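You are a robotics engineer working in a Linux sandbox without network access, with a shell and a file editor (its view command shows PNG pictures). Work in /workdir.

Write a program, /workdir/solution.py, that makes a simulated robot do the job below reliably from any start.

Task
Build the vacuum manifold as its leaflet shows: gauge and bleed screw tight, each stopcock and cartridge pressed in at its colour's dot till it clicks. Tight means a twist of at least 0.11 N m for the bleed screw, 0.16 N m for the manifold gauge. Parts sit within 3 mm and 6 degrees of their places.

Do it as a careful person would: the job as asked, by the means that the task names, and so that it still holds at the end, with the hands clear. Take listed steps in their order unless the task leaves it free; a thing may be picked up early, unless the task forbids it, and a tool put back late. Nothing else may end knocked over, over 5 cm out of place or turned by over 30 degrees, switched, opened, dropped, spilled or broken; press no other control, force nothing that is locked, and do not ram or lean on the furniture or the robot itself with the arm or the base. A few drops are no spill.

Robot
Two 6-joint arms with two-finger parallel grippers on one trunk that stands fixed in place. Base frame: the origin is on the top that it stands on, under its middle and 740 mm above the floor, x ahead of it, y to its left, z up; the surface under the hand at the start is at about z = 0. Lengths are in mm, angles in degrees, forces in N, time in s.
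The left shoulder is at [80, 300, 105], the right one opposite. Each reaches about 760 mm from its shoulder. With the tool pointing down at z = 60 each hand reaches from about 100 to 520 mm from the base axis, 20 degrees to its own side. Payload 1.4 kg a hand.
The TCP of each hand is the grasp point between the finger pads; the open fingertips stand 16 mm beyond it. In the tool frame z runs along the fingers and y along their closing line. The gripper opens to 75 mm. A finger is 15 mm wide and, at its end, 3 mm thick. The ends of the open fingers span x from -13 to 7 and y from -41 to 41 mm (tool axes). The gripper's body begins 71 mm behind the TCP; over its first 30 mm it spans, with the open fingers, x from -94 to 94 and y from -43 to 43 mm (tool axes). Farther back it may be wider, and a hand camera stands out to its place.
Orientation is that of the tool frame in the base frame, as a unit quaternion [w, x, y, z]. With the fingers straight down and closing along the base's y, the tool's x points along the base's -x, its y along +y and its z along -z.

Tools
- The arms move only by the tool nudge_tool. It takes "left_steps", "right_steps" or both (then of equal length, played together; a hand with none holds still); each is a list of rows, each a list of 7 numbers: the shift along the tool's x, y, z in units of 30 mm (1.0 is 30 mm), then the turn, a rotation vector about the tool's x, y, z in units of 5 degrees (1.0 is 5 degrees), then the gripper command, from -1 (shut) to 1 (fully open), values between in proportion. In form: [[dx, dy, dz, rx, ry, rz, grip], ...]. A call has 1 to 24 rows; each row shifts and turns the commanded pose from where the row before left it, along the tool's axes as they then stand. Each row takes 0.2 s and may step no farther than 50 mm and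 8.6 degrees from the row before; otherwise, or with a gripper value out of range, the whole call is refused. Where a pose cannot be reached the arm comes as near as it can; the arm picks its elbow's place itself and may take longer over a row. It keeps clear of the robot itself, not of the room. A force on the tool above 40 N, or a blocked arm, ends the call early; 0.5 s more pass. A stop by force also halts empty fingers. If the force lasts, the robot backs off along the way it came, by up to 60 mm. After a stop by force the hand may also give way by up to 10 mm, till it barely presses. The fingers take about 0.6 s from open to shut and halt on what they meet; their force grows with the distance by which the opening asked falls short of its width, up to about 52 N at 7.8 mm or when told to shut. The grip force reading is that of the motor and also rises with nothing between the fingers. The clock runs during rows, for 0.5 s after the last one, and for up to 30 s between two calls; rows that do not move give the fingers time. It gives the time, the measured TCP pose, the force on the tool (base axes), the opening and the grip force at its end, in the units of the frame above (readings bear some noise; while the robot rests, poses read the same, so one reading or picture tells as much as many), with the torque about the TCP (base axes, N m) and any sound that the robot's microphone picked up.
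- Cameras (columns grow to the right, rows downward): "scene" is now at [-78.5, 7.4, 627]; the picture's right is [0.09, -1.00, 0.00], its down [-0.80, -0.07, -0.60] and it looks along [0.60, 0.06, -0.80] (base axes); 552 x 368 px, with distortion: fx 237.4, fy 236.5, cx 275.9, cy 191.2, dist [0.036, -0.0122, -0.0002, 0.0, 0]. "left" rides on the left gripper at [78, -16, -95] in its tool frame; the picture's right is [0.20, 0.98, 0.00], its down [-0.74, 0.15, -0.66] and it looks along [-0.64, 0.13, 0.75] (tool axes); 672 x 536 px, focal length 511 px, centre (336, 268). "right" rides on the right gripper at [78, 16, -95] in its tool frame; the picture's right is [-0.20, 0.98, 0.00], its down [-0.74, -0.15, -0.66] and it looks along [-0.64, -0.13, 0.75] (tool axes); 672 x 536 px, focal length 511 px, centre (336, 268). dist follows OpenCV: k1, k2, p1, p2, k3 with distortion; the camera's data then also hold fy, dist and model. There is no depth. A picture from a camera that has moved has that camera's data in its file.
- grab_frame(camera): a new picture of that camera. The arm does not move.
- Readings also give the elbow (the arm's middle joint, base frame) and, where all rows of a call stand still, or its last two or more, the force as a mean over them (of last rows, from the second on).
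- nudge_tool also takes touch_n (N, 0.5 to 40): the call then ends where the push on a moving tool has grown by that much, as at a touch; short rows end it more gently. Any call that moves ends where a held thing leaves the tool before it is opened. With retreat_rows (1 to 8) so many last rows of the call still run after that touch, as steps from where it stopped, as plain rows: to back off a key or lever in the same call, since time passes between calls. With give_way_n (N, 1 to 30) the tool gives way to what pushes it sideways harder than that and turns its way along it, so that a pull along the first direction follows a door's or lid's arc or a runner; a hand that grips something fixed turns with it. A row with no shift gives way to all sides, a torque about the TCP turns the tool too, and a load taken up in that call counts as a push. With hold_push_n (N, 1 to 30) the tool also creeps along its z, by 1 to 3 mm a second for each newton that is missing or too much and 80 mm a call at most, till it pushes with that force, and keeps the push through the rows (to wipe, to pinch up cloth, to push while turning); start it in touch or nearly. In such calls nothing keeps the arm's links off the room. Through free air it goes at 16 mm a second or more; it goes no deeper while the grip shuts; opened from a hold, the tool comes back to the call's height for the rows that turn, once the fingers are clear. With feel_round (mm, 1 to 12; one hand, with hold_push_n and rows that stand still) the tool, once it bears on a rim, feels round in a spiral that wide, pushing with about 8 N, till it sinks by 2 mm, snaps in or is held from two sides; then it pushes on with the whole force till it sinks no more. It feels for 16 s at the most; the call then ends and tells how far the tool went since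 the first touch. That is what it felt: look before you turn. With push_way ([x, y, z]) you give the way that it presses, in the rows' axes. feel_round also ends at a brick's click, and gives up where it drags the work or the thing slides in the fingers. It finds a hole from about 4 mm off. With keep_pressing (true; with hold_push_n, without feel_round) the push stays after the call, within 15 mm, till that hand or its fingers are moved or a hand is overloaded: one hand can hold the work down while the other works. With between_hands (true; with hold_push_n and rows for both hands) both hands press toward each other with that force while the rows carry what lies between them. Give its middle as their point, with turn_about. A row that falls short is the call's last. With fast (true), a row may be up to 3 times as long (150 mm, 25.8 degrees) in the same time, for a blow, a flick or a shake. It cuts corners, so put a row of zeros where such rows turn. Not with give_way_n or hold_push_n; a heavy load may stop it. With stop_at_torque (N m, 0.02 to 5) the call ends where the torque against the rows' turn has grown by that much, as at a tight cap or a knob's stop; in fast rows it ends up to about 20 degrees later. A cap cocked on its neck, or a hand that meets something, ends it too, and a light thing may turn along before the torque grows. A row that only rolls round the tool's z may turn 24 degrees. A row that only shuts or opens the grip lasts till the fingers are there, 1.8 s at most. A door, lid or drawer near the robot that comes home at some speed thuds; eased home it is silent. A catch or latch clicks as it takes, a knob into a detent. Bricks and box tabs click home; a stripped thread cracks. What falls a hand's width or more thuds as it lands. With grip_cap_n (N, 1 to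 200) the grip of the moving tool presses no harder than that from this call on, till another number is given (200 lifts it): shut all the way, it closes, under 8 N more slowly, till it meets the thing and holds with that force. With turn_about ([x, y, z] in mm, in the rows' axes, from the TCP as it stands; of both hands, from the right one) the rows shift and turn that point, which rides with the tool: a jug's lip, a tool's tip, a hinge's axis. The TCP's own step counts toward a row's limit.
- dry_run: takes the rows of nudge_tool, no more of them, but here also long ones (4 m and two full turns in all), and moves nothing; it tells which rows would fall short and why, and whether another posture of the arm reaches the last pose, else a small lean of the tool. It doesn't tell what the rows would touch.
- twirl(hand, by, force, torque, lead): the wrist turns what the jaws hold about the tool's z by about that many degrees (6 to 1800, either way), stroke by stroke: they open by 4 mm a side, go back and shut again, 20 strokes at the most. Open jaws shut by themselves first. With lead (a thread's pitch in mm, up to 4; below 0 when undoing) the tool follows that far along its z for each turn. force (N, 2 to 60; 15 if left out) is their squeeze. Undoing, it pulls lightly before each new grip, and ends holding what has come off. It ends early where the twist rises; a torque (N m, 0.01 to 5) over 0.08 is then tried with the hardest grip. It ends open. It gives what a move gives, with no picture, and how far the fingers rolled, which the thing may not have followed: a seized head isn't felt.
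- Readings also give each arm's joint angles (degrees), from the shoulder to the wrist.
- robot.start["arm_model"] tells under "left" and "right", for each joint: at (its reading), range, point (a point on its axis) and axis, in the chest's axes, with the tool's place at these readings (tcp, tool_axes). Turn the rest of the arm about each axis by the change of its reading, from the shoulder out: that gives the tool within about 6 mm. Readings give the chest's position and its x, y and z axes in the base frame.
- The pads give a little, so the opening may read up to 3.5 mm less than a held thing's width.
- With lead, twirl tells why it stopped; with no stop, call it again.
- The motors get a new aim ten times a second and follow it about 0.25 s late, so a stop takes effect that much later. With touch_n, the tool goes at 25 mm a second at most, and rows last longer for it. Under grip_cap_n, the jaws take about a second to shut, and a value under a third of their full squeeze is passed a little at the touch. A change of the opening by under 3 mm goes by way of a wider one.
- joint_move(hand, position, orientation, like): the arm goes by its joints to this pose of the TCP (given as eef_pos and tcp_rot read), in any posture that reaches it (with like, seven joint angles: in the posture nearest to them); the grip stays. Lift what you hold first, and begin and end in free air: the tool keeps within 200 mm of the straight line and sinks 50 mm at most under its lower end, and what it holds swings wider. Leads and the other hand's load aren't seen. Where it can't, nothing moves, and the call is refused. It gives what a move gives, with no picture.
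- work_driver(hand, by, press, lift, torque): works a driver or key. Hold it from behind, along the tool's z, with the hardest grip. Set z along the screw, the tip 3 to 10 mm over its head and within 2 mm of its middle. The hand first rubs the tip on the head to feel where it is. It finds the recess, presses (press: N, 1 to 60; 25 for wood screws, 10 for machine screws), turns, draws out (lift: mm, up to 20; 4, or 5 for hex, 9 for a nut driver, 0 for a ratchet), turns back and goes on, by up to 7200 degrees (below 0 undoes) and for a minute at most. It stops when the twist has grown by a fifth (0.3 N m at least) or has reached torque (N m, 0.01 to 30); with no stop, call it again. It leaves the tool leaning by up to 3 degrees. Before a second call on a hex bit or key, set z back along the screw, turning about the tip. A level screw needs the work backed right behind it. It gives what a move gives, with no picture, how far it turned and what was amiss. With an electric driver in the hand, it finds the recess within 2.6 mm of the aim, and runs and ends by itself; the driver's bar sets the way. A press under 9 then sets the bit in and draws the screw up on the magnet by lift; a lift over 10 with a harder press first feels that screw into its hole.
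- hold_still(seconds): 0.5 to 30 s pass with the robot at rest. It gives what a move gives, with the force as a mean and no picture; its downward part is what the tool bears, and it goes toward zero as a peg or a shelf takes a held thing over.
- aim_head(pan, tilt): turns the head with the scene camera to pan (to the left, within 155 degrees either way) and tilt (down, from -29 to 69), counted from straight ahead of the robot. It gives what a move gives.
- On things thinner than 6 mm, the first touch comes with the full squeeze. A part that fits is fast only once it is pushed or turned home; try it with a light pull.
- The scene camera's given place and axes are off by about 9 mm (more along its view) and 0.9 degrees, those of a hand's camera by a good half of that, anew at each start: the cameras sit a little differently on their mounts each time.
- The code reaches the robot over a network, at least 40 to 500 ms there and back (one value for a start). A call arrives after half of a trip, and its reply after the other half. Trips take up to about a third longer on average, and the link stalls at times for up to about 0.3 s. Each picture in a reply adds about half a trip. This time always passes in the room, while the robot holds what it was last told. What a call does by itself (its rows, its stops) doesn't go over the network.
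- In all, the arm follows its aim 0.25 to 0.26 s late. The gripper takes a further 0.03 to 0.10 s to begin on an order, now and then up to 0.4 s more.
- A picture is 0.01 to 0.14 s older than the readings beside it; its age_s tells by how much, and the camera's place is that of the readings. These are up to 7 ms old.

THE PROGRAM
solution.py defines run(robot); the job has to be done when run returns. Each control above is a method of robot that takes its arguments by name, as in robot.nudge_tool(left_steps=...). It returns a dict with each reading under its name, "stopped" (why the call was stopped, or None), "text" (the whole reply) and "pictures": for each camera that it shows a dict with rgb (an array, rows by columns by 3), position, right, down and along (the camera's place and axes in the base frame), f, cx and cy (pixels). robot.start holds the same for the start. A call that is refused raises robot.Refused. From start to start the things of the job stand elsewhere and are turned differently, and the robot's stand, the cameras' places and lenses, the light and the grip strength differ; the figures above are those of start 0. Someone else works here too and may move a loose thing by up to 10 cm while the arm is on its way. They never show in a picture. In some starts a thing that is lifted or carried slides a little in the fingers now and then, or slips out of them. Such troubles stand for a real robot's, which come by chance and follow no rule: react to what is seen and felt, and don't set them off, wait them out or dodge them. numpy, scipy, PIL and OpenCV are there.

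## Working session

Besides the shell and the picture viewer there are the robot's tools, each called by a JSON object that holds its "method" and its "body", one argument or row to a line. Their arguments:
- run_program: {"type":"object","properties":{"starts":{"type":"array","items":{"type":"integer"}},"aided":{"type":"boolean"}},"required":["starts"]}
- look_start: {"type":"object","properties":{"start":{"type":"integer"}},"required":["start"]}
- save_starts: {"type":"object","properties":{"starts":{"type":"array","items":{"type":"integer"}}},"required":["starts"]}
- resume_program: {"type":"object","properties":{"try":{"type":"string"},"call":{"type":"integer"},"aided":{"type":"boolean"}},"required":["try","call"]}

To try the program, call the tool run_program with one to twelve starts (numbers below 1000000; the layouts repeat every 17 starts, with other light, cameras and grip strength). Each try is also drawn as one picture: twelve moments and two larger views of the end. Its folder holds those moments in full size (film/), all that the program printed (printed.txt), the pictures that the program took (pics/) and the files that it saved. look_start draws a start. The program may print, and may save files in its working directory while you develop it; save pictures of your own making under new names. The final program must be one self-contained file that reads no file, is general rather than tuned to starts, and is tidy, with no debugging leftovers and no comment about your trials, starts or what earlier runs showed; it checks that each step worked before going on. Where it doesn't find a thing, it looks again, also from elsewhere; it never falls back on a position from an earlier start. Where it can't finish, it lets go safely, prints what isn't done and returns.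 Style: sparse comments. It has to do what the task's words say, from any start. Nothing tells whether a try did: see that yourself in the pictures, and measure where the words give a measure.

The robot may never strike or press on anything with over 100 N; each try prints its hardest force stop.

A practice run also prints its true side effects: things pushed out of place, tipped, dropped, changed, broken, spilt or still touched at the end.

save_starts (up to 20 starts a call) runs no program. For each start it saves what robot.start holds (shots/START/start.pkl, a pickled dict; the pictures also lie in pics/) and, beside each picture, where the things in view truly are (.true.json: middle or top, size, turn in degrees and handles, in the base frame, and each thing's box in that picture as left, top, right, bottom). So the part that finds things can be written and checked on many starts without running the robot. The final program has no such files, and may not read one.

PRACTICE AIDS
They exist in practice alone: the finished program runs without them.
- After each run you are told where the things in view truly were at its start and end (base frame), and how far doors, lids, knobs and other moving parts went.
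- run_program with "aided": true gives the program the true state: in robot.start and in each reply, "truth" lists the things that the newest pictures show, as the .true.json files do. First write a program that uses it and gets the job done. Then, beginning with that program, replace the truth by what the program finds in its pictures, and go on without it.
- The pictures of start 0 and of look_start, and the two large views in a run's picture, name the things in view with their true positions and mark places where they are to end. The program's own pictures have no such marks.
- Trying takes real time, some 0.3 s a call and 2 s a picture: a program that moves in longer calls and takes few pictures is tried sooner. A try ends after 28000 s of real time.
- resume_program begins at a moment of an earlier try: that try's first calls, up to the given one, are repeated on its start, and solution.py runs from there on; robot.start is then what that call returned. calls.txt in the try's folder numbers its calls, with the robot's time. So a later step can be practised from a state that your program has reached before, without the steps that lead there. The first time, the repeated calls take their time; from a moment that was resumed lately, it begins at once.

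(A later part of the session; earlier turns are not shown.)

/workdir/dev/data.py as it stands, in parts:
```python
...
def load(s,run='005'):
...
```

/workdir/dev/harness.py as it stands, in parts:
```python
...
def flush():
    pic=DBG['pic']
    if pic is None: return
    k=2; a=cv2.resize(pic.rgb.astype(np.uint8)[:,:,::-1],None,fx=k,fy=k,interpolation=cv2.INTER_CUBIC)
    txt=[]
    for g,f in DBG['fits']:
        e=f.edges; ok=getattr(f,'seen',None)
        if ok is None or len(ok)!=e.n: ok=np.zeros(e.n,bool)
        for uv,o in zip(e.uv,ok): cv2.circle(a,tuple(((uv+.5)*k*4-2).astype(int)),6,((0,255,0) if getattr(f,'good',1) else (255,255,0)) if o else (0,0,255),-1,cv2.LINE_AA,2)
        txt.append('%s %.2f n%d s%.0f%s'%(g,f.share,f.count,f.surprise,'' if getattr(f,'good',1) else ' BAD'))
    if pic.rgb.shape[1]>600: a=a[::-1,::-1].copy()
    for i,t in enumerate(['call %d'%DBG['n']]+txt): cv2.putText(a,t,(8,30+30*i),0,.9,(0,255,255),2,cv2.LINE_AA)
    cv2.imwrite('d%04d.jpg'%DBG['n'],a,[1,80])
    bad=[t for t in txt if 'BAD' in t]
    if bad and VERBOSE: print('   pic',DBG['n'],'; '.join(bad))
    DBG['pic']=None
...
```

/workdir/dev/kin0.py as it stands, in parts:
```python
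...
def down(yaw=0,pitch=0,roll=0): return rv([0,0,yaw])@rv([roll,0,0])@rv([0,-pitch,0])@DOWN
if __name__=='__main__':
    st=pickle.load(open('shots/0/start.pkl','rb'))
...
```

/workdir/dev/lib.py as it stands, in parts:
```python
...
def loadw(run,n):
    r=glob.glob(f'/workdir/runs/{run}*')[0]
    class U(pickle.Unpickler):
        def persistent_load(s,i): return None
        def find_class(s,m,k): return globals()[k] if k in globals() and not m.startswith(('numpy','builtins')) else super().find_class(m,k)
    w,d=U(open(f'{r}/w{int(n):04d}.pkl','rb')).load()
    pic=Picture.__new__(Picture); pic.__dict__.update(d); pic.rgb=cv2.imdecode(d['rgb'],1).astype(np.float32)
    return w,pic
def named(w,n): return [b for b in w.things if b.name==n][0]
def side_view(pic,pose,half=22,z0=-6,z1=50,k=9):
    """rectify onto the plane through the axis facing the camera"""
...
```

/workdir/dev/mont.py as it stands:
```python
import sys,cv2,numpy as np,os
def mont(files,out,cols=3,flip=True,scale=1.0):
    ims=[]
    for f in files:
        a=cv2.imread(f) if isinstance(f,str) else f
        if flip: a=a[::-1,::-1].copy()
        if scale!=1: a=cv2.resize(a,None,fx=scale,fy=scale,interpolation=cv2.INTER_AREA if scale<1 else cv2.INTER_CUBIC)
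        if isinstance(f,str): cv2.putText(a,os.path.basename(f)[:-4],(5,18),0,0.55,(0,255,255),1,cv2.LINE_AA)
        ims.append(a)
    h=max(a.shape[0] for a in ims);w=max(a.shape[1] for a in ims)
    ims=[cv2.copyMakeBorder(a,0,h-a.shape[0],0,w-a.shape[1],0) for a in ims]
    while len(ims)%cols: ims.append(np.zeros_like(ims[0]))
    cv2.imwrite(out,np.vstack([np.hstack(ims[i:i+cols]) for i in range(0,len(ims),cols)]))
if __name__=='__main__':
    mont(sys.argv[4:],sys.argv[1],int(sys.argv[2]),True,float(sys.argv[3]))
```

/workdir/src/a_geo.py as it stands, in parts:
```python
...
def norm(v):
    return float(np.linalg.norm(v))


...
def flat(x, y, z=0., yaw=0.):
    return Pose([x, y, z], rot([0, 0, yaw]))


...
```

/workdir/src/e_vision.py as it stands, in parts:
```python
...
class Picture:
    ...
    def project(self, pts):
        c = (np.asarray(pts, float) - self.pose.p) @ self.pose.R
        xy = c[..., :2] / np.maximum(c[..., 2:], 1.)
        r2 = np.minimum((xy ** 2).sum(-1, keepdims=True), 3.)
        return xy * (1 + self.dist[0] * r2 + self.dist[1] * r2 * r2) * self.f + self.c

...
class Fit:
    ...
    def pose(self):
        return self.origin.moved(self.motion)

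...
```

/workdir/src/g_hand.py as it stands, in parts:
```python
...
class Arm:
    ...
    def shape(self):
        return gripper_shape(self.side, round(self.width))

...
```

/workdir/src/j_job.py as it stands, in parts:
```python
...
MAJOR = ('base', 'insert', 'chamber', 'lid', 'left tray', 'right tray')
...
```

View /workdir/v/a.png

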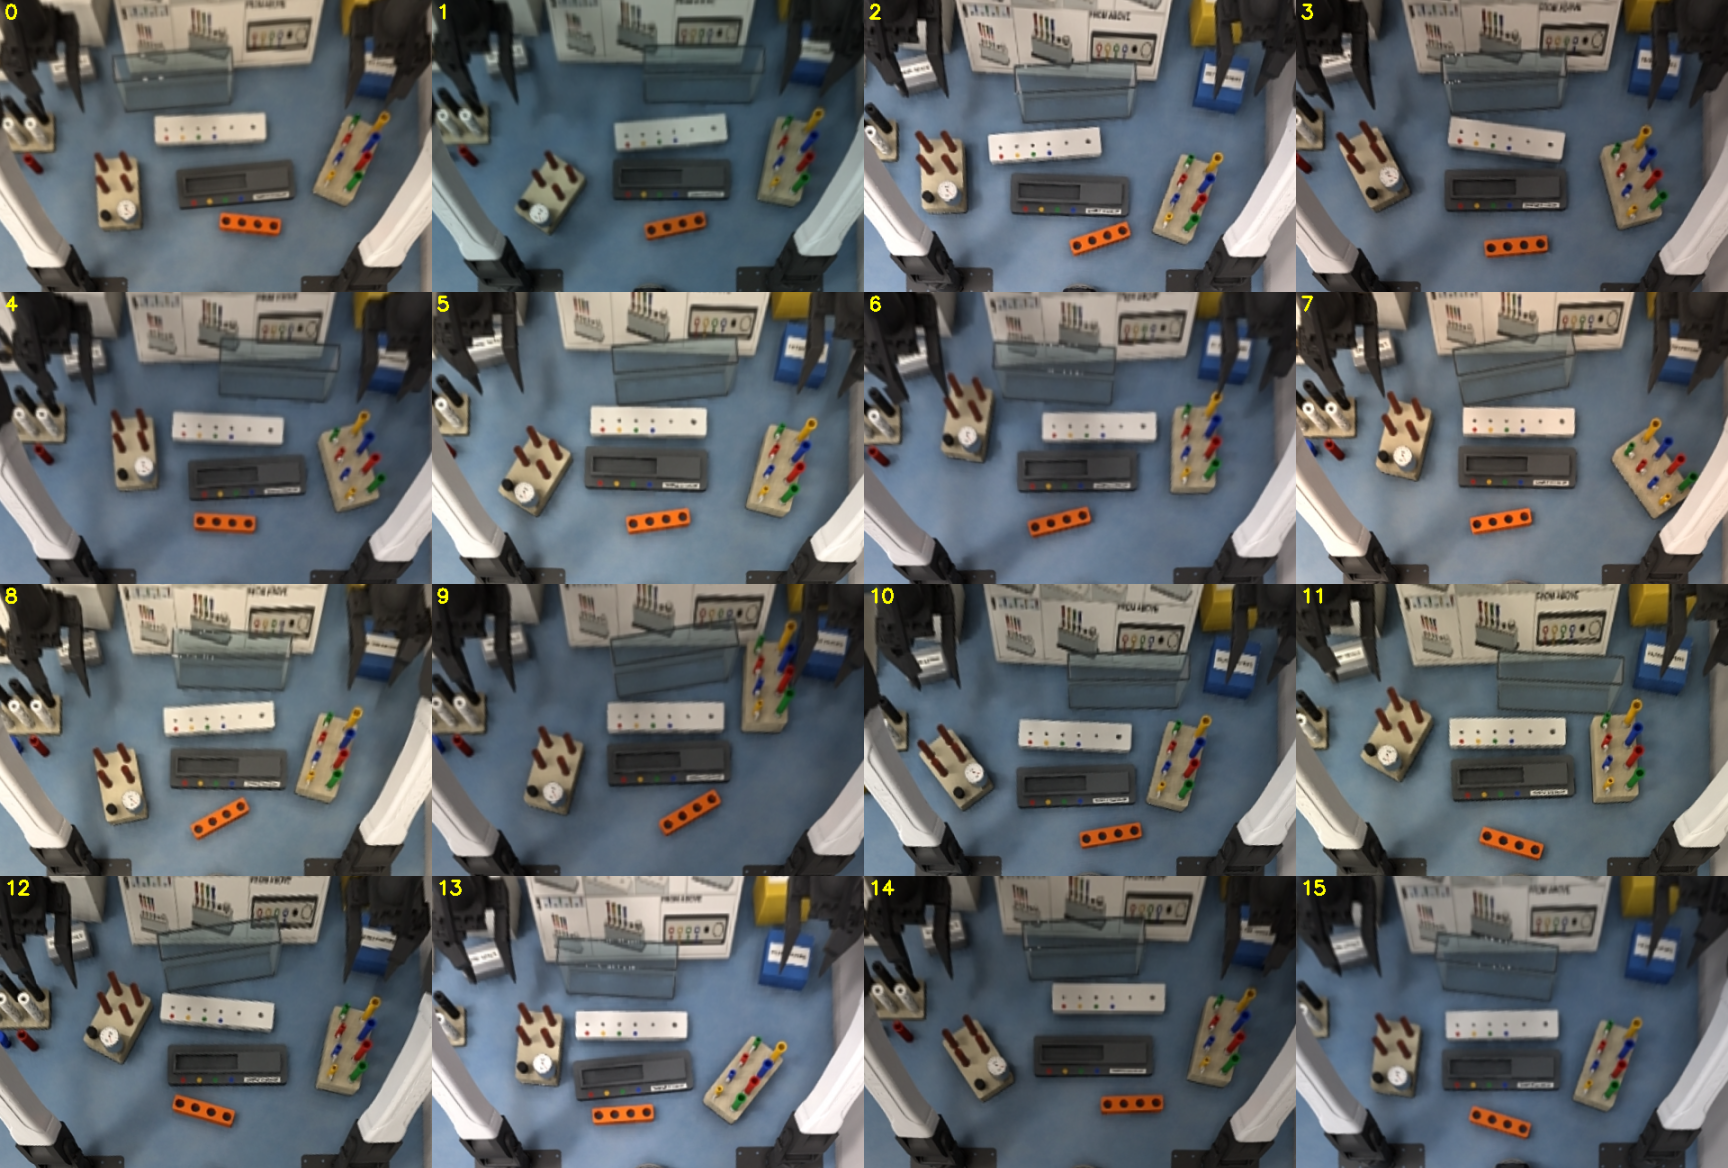

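```bash
cd /workdir; python - <<'E'
import sys; sys.path.insert(0,'dev')
from lib import *
log,aims=pickle.load(open(glob.glob('runs/009*/log.pkl')[0],'rb'))
last={}
for n,name,k,r in log:
    for t in r.get('truth') or []:
        if t['name'] in('red stopcock','red cartridge','manifold lid'):
            key=(t['centre'],t['yaw'],t['tilt'])
            if last.get(t['name'])!=key: print(n,t['name'],t['centre'],t['size'],t['yaw'],t['tilt'],t['foot_top_z'],t.get('handles'))
            last[t['name']]=key
for s in range(0,17,3):
    T=json.load(open(f'shots/{s}/pics/000_scene.true.json'))
    print(s,[(t['name'][:9],t['yaw']) for t in T['things'] if 'stopc' in t['name'] or 'cartr' in t['name']], T.keys())
ims=[]
for n in (472,474,479,482,484,498,501,510,513,515,529):
    w,pic=loadw('009',n)
    b=named(w,'red stopcock' if n<505 else 'red cartridge')
    pic.pose=pic.camera.pose
    ims.append(side_view(pic,b.pose,20,-6,50 if n<505 else 76,7))
mont(ims,'v/a.png',6,False)
E
```

```text
257 manifold lid [305.0, -49.0, 87.0] [250.0, 58.0, 17.0] -85.0 0 [78.0, 95.0] None
257 red stopcock [375.0, -288.0, 31.0] [14.0, 25.0, 47.0] -114.0 0 [7.0, 54.0] None
257 red cartridge [319.0, -315.0, 40.0] [21.0, 21.0, 71.0] -114.0 0 [4.0, 75.0] None
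265 manifold lid [305.0, -50.0, 87.0] [250.0, 58.0, 17.0] -85.0 0 [78.0, 95.0] None
266 manifold lid [305.0, -49.0, 87.0] [250.0, 58.0, 17.0] -85.0 0 [78.0, 95.0] None
271 manifold lid [305.0, -50.0, 87.0] [250.0, 58.0, 17.0] -86.0 0 [78.0, 95.0] None
276 manifold lid [305.0, -50.0, 87.0] [250.0, 58.0, 17.0] -85.0 0 [78.0, 95.0] None
277 manifold lid [305.0, -49.0, 87.0] [250.0, 58.0, 17.0] -85.0 0 [78.0, 95.0] None
283 manifold lid [306.0, -49.0, 87.0] [250.0, 58.0, 17.0] -85.0 0 [78.0, 95.0] None
284 manifold lid [305.0, -49.0, 87.0] [250.0, 58.0, 17.0] -85.0 0 [78.0, 95.0] None
296 manifold lid [306.0, -49.0, 87.0] [250.0, 58.0, 17.0] -85.0 0 [78.0, 95.0] None
297 manifold lid [305.0, -49.0, 87.0] [250.0, 58.0, 17.0] -85.0 0 [78.0, 95.0] None
323 manifold lid [304.0, -49.0, 87.0] [250.0, 58.0, 17.0] -85.0 0 [78.0, 95.0] None
336 manifold lid [305.0, -49.0, 87.0] [250.0, 58.0, 17.0] -86.0 0 [78.0, 95.0] None
342 manifold lid [305.0, -49.0, 87.0] [250.0, 58.0, 17.0] -85.0 0 [78.0, 96.0] None
343 manifold lid [305.0, -50.0, 87.0] [250.0, 58.0, 17.0] -86.0 0 [78.0, 95.0] None
348 manifold lid [304.0, -50.0, 87.0] [250.0, 58.0, 17.0] -85.0 1 [78.0, 96.0] None
349 manifold lid [304.0, -49.0, 87.0] [250.0, 58.0, 17.0] -86.0 0 [78.0, 95.0] None
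356 manifold lid [305.0, -50.0, 87.0] [250.0, 58.0, 17.0] -85.0 0 [78.0, 95.0] None
361 manifold lid [304.0, -51.0, 87.0] [250.0, 58.0, 17.0] -85.0 0 [78.0, 95.0] None
394 manifold lid [304.0, -51.0, 88.0] [250.0, 58.0, 17.0] -85.0 1 [78.0, 98.0] None
395 manifold lid [304.0, -51.0, 87.0] [250.0, 58.0, 17.0] -85.0 0 [78.0, 96.0] None
410 manifold lid [304.0, -50.0, 87.0] [250.0, 58.0, 17.0] -85.0 1 [78.0, 96.0] None
411 manifold lid [305.0, -49.0, 87.0] [250.0, 58.0, 17.0] -86.0 0 [78.0, 95.0] None
429 manifold lid [304.0, -49.0, 87.0] [250.0, 58.0, 17.0] -85.0 0 [78.0, 95.0] None
430 manifold lid [305.0, -49.0, 87.0] [250.0, 58.0, 17.0] -86.0 0 [78.0, 95.0] None
436 manifold lid [305.0, -49.0, 87.0] [250.0, 58.0, 17.0] -85.0 0 [78.0, 95.0] None
437 manifold lid [305.0, -49.0, 87.0] [250.0, 58.0, 17.0] -86.0 0 [78.0, 95.0] None
443 manifold lid [305.0, -49.0, 87.0] [250.0, 58.0, 17.0] -85.0 0 [78.0, 95.0] None
444 manifold lid [305.0, -49.0, 87.0] [250.0, 58.0, 17.0] -86.0 0 [78.0, 95.0] None
448 manifold lid [305.0, -49.0, 87.0] [250.0, 58.0, 17.0] -85.0 0 [78.0, 95.0] None
464 manifold lid [305.0, -49.0, 87.0] [250.0, 58.0, 17.0] -86.0 0 [78.0, 95.0] None
466 manifold lid [305.0, -49.0, 87.0] [250.0, 58.0, 17.0] -85.0 0 [78.0, 95.0] None
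475 red stopcock [375.0, -289.0, 31.0] [14.0, 25.0, 47.0] -107.0 0 [7.0, 54.0] None
477 red stopcock [375.0, -293.0, 31.0] [14.0, 25.0, 47.0] -45.0 3 [6.0, 55.0] None
478 red stopcock [374.0, -293.0, 61.0] [14.0, 25.0, 47.0] -44.0 3 [37.0, 85.0] None
480 red stopcock [296.0, 43.0, 140.0] [14.0, 25.0, 47.0] -15.0 3 [115.0, 164.0] None
481 red stopcock [295.0, 43.0, 139.0] [14.0, 25.0, 47.0] -15.0 3 [114.0, 163.0] None
483 red stopcock [294.0, 44.0, 122.0] [14.0, 25.0, 47.0] -15.0 3 [98.0, 146.0] None
485 red stopcock [295.0, 45.0, 122.0] [14.0, 25.0, 47.0] -15.0 4 [98.0, 146.0] None
486 red stopcock [294.0, 45.0, 121.0] [14.0, 25.0, 47.0] -15.0 3 [97.0, 146.0] None
487 red stopcock [295.0, 44.0, 113.0] [14.0, 25.0, 47.0] -15.0 3 [89.0, 137.0] None
488 manifold lid [304.0, -49.0, 87.0] [250.0, 58.0, 17.0] -85.0 0 [78.0, 95.0] None
488 red stopcock [295.0, 45.0, 98.0] [14.0, 25.0, 47.0] -15.0 3 [74.0, 122.0] None
489 manifold lid [304.0, -50.0, 87.0] [250.0, 58.0, 17.0] -85.0 0 [78.0, 95.0] None
489 red stopcock [295.0, 44.0, 98.0] [14.0, 25.0, 47.0] -15.0 4 [73.0, 122.0] None
490 red stopcock [295.0, 44.0, 97.0] [14.0, 25.0, 47.0] -15.0 4 [73.0, 122.0] None
491 red stopcock [295.0, 44.0, 97.0] [14.0, 25.0, 47.0] -15.0 3 [73.0, 122.0] None
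493 red stopcock [295.0, 44.0, 97.0] [14.0, 25.0, 47.0] -15.0 4 [73.0, 122.0] None
494 red stopcock [295.0, 44.0, 97.0] [14.0, 25.0, 47.0] -15.0 3 [73.0, 122.0] None
496 red stopcock [295.0, 44.0, 98.0] [14.0, 25.0, 47.0] -15.0 0 [74.0, 121.0] None
508 red cartridge [319.0, -315.0, 40.0] [21.0, 21.0, 71.0] -114.0 1 [4.0, 75.0] None
509 red cartridge [319.0, -313.0, 73.0] [21.0, 21.0, 71.0] -114.0 1 [37.0, 108.0] None
511 red cartridge [297.0, 49.0, 179.0] [21.0, 21.0, 71.0] -55.0 1 [143.0, 215.0] None
512 red cartridge [297.0, 49.0, 178.0] [21.0, 21.0, 71.0] -55.0 1 [142.0, 214.0] None
514 red cartridge [295.0, 50.0, 159.0] [21.0, 21.0, 71.0] -55.0 0 [124.0, 195.0] None
516 red cartridge [297.0, 48.0, 159.0] [21.0, 21.0, 71.0] -55.0 0 [124.0, 195.0] None
517 red cartridge [296.0, 48.0, 155.0] [21.0, 21.0, 71.0] -55.0 1 [119.0, 190.0] None
518 manifold lid [305.0, -50.0, 87.0] [250.0, 58.0, 17.0] -85.0 0 [78.0, 95.0] None
518 red cartridge [297.0, 48.0, 154.0] [21.0, 21.0, 71.0] -55.0 1 [118.0, 190.0] None
519 red stopcock [296.0, 44.0, 98.0] [14.0, 25.0, 47.0] -15.0 0 [74.0, 121.0] None
519 red cartridge [296.0, 48.0, 153.0] [21.0, 21.0, 71.0] -55.0 2 [117.0, 189.0] None
520 red stopcock [295.0, 44.0, 98.0] [14.0, 25.0, 47.0] -15.0 0 [74.0, 121.0] None
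520 red cartridge [296.0, 48.0, 153.0] [21.0, 21.0, 71.0] -55.0 1 [117.0, 189.0] None
521 red cartridge [297.0, 48.0, 151.0] [21.0, 21.0, 71.0] -55.0 1 [116.0, 187.0] None
522 red cartridge [297.0, 48.0, 147.0] [21.0, 21.0, 71.0] -55.0 1 [112.0, 183.0] None
523 red cartridge [296.0, 48.0, 147.0] [21.0, 21.0, 71.0] -55.0 1 [112.0, 183.0] None
524 red stopcock [296.0, 44.0, 98.0] [14.0, 25.0, 47.0] -15.0 0 [74.0, 121.0] None
526 red cartridge [297.0, 48.0, 148.0] [21.0, 21.0, 71.0] -55.0 1 [112.0, 183.0] None
527 red cartridge [297.0, 49.0, 148.0] [21.0, 21.0, 71.0] -55.0 0 [112.0, 183.0] None
536 red stopcock [295.0, 45.0, 98.0] [14.0, 25.0, 47.0] -15.0 0 [74.0, 121.0] None
537 red stopcock [295.0, 44.0, 98.0] [14.0, 25.0, 47.0] -15.0 0 [74.0, 121.0] None
537 red cartridge [296.0, 49.0, 148.0] [21.0, 21.0, 71.0] -54.0 0 [112.0, 183.0] None
542 manifold lid [304.0, -50.0, 87.0] [250.0, 58.0, 17.0] -85.0 0 [78.0, 95.0] None
542 red cartridge [296.0, 48.0, 148.0] [21.0, 21.0, 71.0] -55.0 0 [112.0, 183.0] None
546 manifold lid [305.0, -50.0, 87.0] [250.0, 58.0, 17.0] -86.0 0 [78.0, 95.0] None
546 red stopcock [296.0, 44.0, 98.0] [14.0, 25.0, 47.0] -16.0 0 [74.0, 121.0] None
546 red cartridge [297.0, 48.0, 148.0] [21.0, 21.0, 71.0] -55.0 0 [112.0, 183.0] None
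552 red cartridge [297.0, 48.0, 148.0] [21.0, 21.0, 71.0] -55.0 1 [112.0, 184.0] None
553 red cartridge [297.0, 48.0, 148.0] [21.0, 21.0, 71.0] -55.0 0 [112.0, 183.0] None
554 red cartridge [297.0, 48.0, 148.0] [21.0, 21.0, 71.0] -55.0 1 [112.0, 183.0] None
555 red cartridge [297.0, 48.0, 148.0] [21.0, 21.0, 71.0] -55.0 0 [112.0, 183.0] None
556 red stopcock [297.0, 44.0, 98.0] [14.0, 25.0, 47.0] -16.0 0 [74.0, 122.0] None
556 red cartridge [297.0, 48.0, 148.0] [21.0, 21.0, 71.0] -55.0 1 [112.0, 183.0] None
559 manifold lid [305.0, -51.0, 87.0] [250.0, 58.0, 17.0] -86.0 0 [78.0, 96.0] None
560 manifold lid [305.0, -50.0, 87.0] [250.0, 58.0, 17.0] -86.0 0 [78.0, 95.0] None
560 red cartridge [298.0, 48.0, 148.0] [21.0, 21.0, 71.0] -55.0 0 [112.0, 183.0] None
575 manifold lid [305.0, -50.0, 87.0] [250.0, 58.0, 17.0] -85.0 0 [78.0, 95.0] None
575 red stopcock [296.0, 44.0, 98.0] [14.0, 25.0, 47.0] -15.0 0 [74.0, 121.0] None
575 red cartridge [297.0, 48.0, 148.0] [21.0, 21.0, 71.0] -55.0 0 [112.0, 183.0] None
582 manifold lid [305.0, -51.0, 87.0] [250.0, 58.0, 17.0] -86.0 0 [78.0, 95.0] None
583 red stopcock [297.0, 44.0, 98.0] [14.0, 25.0, 47.0] -16.0 0 [74.0, 121.0] None
583 red cartridge [298.0, 48.0, 148.0] [21.0, 21.0, 71.0] -55.0 0 [112.0, 183.0] None
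589 manifold lid [305.0, -51.0, 87.0] [250.0, 58.0, 17.0] -86.0 1 [78.0, 96.0] None
589 red stopcock [297.0, 44.0, 98.0] [14.0, 25.0, 47.0] -16.0 1 [74.0, 122.0] None
589 red cartridge [297.0, 48.0, 148.0] [21.0, 21.0, 71.0] -55.0 1 [112.0, 184.0] None
594 manifold lid [305.0, -51.0, 87.0] [250.0, 58.0, 17.0] -86.0 0 [78.0, 95.0] None
594 red stopcock [297.0, 44.0, 98.0] [14.0, 25.0, 47.0] -16.0 0 [74.0, 121.0] None
594 red cartridge [298.0, 48.0, 148.0] [21.0, 21.0, 71.0] -55.0 0 [112.0, 183.0] None
596 manifold lid [305.0, -50.0, 87.0] [250.0, 58.0, 17.0] -86.0 0 [78.0, 95.0] None
596 red stopcock [296.0, 44.0, 98.0] [14.0, 25.0, 47.0] -15.0 0 [74.0, 121.0] None
596 red cartridge [297.0, 48.0, 148.0] [21.0, 21.0, 71.0] -55.0 0 [112.0, 183.0] None
0 [('red stopc', -114.0), ('yellow st', -114.0), ('green sto', -114.0), ('blue stop', -114.0), ('red cartr', -114.0), ('yellow ca', -114.0)] dict_keys(['time_s', 'things'])
3 [('red stopc', -75.0), ('yellow st', -75.0), ('green sto', -75.0), ('blue stop', -75.0), ('red cartr', -75.0), ('yellow ca', -75.0)] dict_keys(['time_s', 'things'])
6 [('red stopc', -92.0), ('yellow st', -92.0), ('green sto', -92.0), ('blue stop', -92.0), ('red cartr', -92.0), ('yellow ca', -92.0)] dict_keys(['time_s', 'things'])
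9 [('red stopc', -92.0), ('yellow st', -92.0), ('green sto', -92.0), ('blue stop', -92.0), ('red cartr', -92.0), ('yellow ca', -92.0)] dict_keys(['time_s', 'things'])
12 [('red stopc', -102.0), ('yellow st', -102.0), ('green sto', -102.0), ('blue stop', -102.0), ('red cartr', -102.0), ('yellow ca', -102.0)] dict_keys(['time_s', 'things'])
15 [('red stopc', -110.0), ('yellow st', -110.0), ('green sto', -110.0), ('blue stop', -110.0), ('red cartr', -110.0), ('yellow ca', -110.0)] dict_keys(['time_s', 'things'])
```

View /workdir/v/a.png

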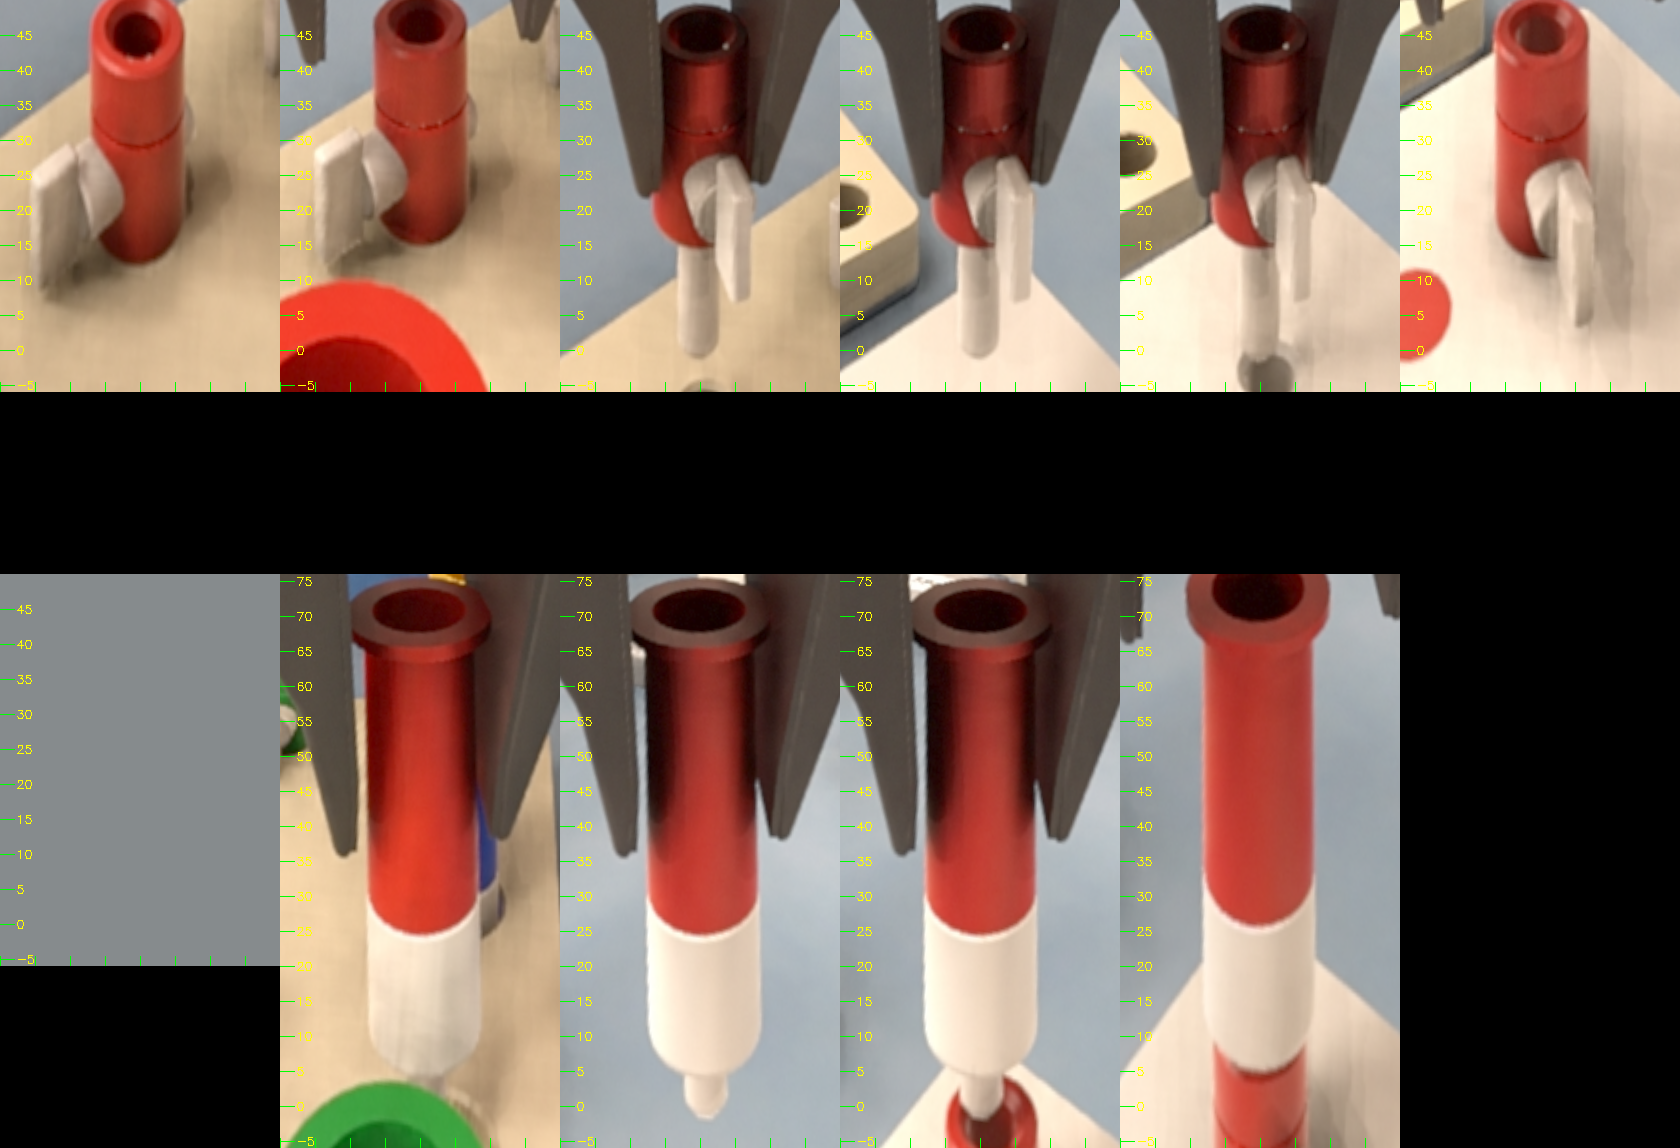

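```bash
cd /workdir; cp -r src old/src_1; cat > dev/s1.py <<'E'
import sys; sys.path.insert(0,'/workdir/dev')
from lib import *
import os,collections
res=collections.defaultdict(list)
for run in sys.argv[1:]:
  for f in sorted(glob.glob(f'/workdir/runs/{run}*/w*.pkl')):
    n=int(f[-8:-4]); w,pic=loadw(run,n)
    arm=pic.camera.parent
    if run=='009' and n>476:
        b=named(w,'red stopcock')
        if n<490 : b.local=b.local@flat(0,0,0,69)
        else: b.local=flat(*b.local.p,70)
    for a in w.arms:
        if a.held is not None:
            fit=w.fit(pic,[a.held])
            if fit.in_view: res[a.held.kind+(' held' if a is arm else ' other')].append((round(fit.share,2),fit.count))
    if n%3==0:
      for b in w.things:
        if b is not w.arms[0].held and b is not w.arms[1].held and norm(b.pose.p-arm.pose.p)<(190 if b.kind in MAJOR else 90):
            fit=w.fit(pic,[b])
            if fit.in_view and fit.edges.n>25: res[b.kind.split()[-1]].append((round(fit.share,2),fit.count))
for k,v in sorted(res.items()):
    v=np.array(v); print('%-22s n%3d share'%(k,len(v)),np.percentile(v[:,0],[0,10,25,50,75]),'count',np.percentile(v[:,1],[0,50]))
E
time python dev/s1.py 007 009
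```

```text
base                   n 17 share [0.49 0.61 0.75 0.87 0.96] count [25. 56.]
cartridge              n  5 share [0.62 0.63 0.64 0.73 0.8 ] count [23. 49.]
chamber                n  1 share [0.89 0.89 0.89 0.89 0.89] count [124. 124.]
chamber held           n  3 share [0.63 0.64 0.66 0.68 0.77] count [137. 154.]
chamber other          n  1 share [0.84 0.84 0.84 0.84 0.84] count [250. 250.]
gauge                  n 10 share [0.25 0.66 0.88 0.94 0.95] count [23. 89.]
gauge held             n  6 share [0.26 0.27 0.28 0.53 0.81] count [23. 49.]
insert                 n  4 share [0.53 0.64 0.8  0.9  0.92] count [12. 46.]
insert held            n  3 share [0.8  0.81 0.81 0.83 0.88] count [53. 60.]
lid                    n 22 share [0.49 0.8  0.85 0.95 1.  ] count [18. 96.]
lid held               n  3 share [0.93 0.94 0.96 0.98 0.98] count [124. 134.]
lid other              n  1 share [0.34 0.34 0.34 0.34 0.34] count [43. 43.]
red cartridge held     n  3 share [0.53 0.53 0.54 0.55 0.56] count [38. 40.]
red stopcock held      n  3 share [0.39 0.41 0.45 0.5  0.55] count [12. 12.]
screw                  n 11 share [0.87 0.89 0.92 1.   1.  ] count [26. 32.]
screw held             n  3 share [0.93 0.94 0.97 1.   1.  ] count [28. 30.]
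stopcock               n  5 share [0.91 0.92 0.94 1.   1.  ] count [32. 36.]
tray                   n 15 share [0.79 0.85 0.94 0.97 0.99] count [29. 50.]
vial                   n 13 share [0.31 0.34 0.7  0.78 0.89] count [12. 37.]
vial held              n 12 share [0.12 0.2  0.21 0.31 0.43] count [ 6.  19.5]
real	0m17.559s
user	0m16.829s
sys	0m0.601s
```

```bash
cd /workdir; cat > dev/s2.py <<'E'
import sys; sys.path.insert(0,'/workdir/dev')
from lib import *
def crop(pic,fit,body,size=330,gamma=.6):
    uv=pic.project(body.pose@body.shape.skin); lo,hi=uv.min(0),uv.max(0); c=(lo+hi)/2; r=max(hi-lo)*.6+6; k=size/(2*r)
    M=np.array([[-k,0,size/2+k*c[0]],[0,-k,size/2+k*c[1]]])
    a=cv2.warpAffine((255*(pic.rgb/255)**gamma).astype(np.uint8)[:,:,::-1],M,(size,size),flags=cv2.INTER_CUBIC)
    e=fit.edges; ok=getattr(fit,'seen',np.zeros(e.n,bool))
    if len(ok)!=e.n: ok=np.zeros(e.n,bool)
    for p,o in zip(e.uv,ok): cv2.circle(a,tuple(((M[:,:2]@p+M[:,2])*4).astype(int)),5,(0,255,0) if o else (255,0,255),-1,cv2.LINE_AA,2)
    cv2.putText(a,'%.2f n%d'%(fit.share,fit.count),(4,16),0,.55,(0,255,255),1,cv2.LINE_AA)
    return a
if __name__=='__main__':
  ims=[]
  for run in sys.argv[1:]:
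    for f in sorted(glob.glob(f'/workdir/runs/{run}*/w*.pkl')):
        n=int(f[-8:-4]); w,pic=loadw(run,n); arm=pic.camera.parent
        if run=='009' and 476<n<490: b=named(w,'red stopcock'); b.local=b.local@flat(0,0,0,69)
        b=arm.held
        if b is not None and b.kind not in MAJOR and not (b.kind=='vial' and b.name in('vial 2','vial 3')):
            ims.append(crop(pic,w.fit(pic,[b]),b,300))
  mont(ims[:18],'v/a.png',6,False)
E
python dev/s2.py 007 009
```

```text
(no output)
```

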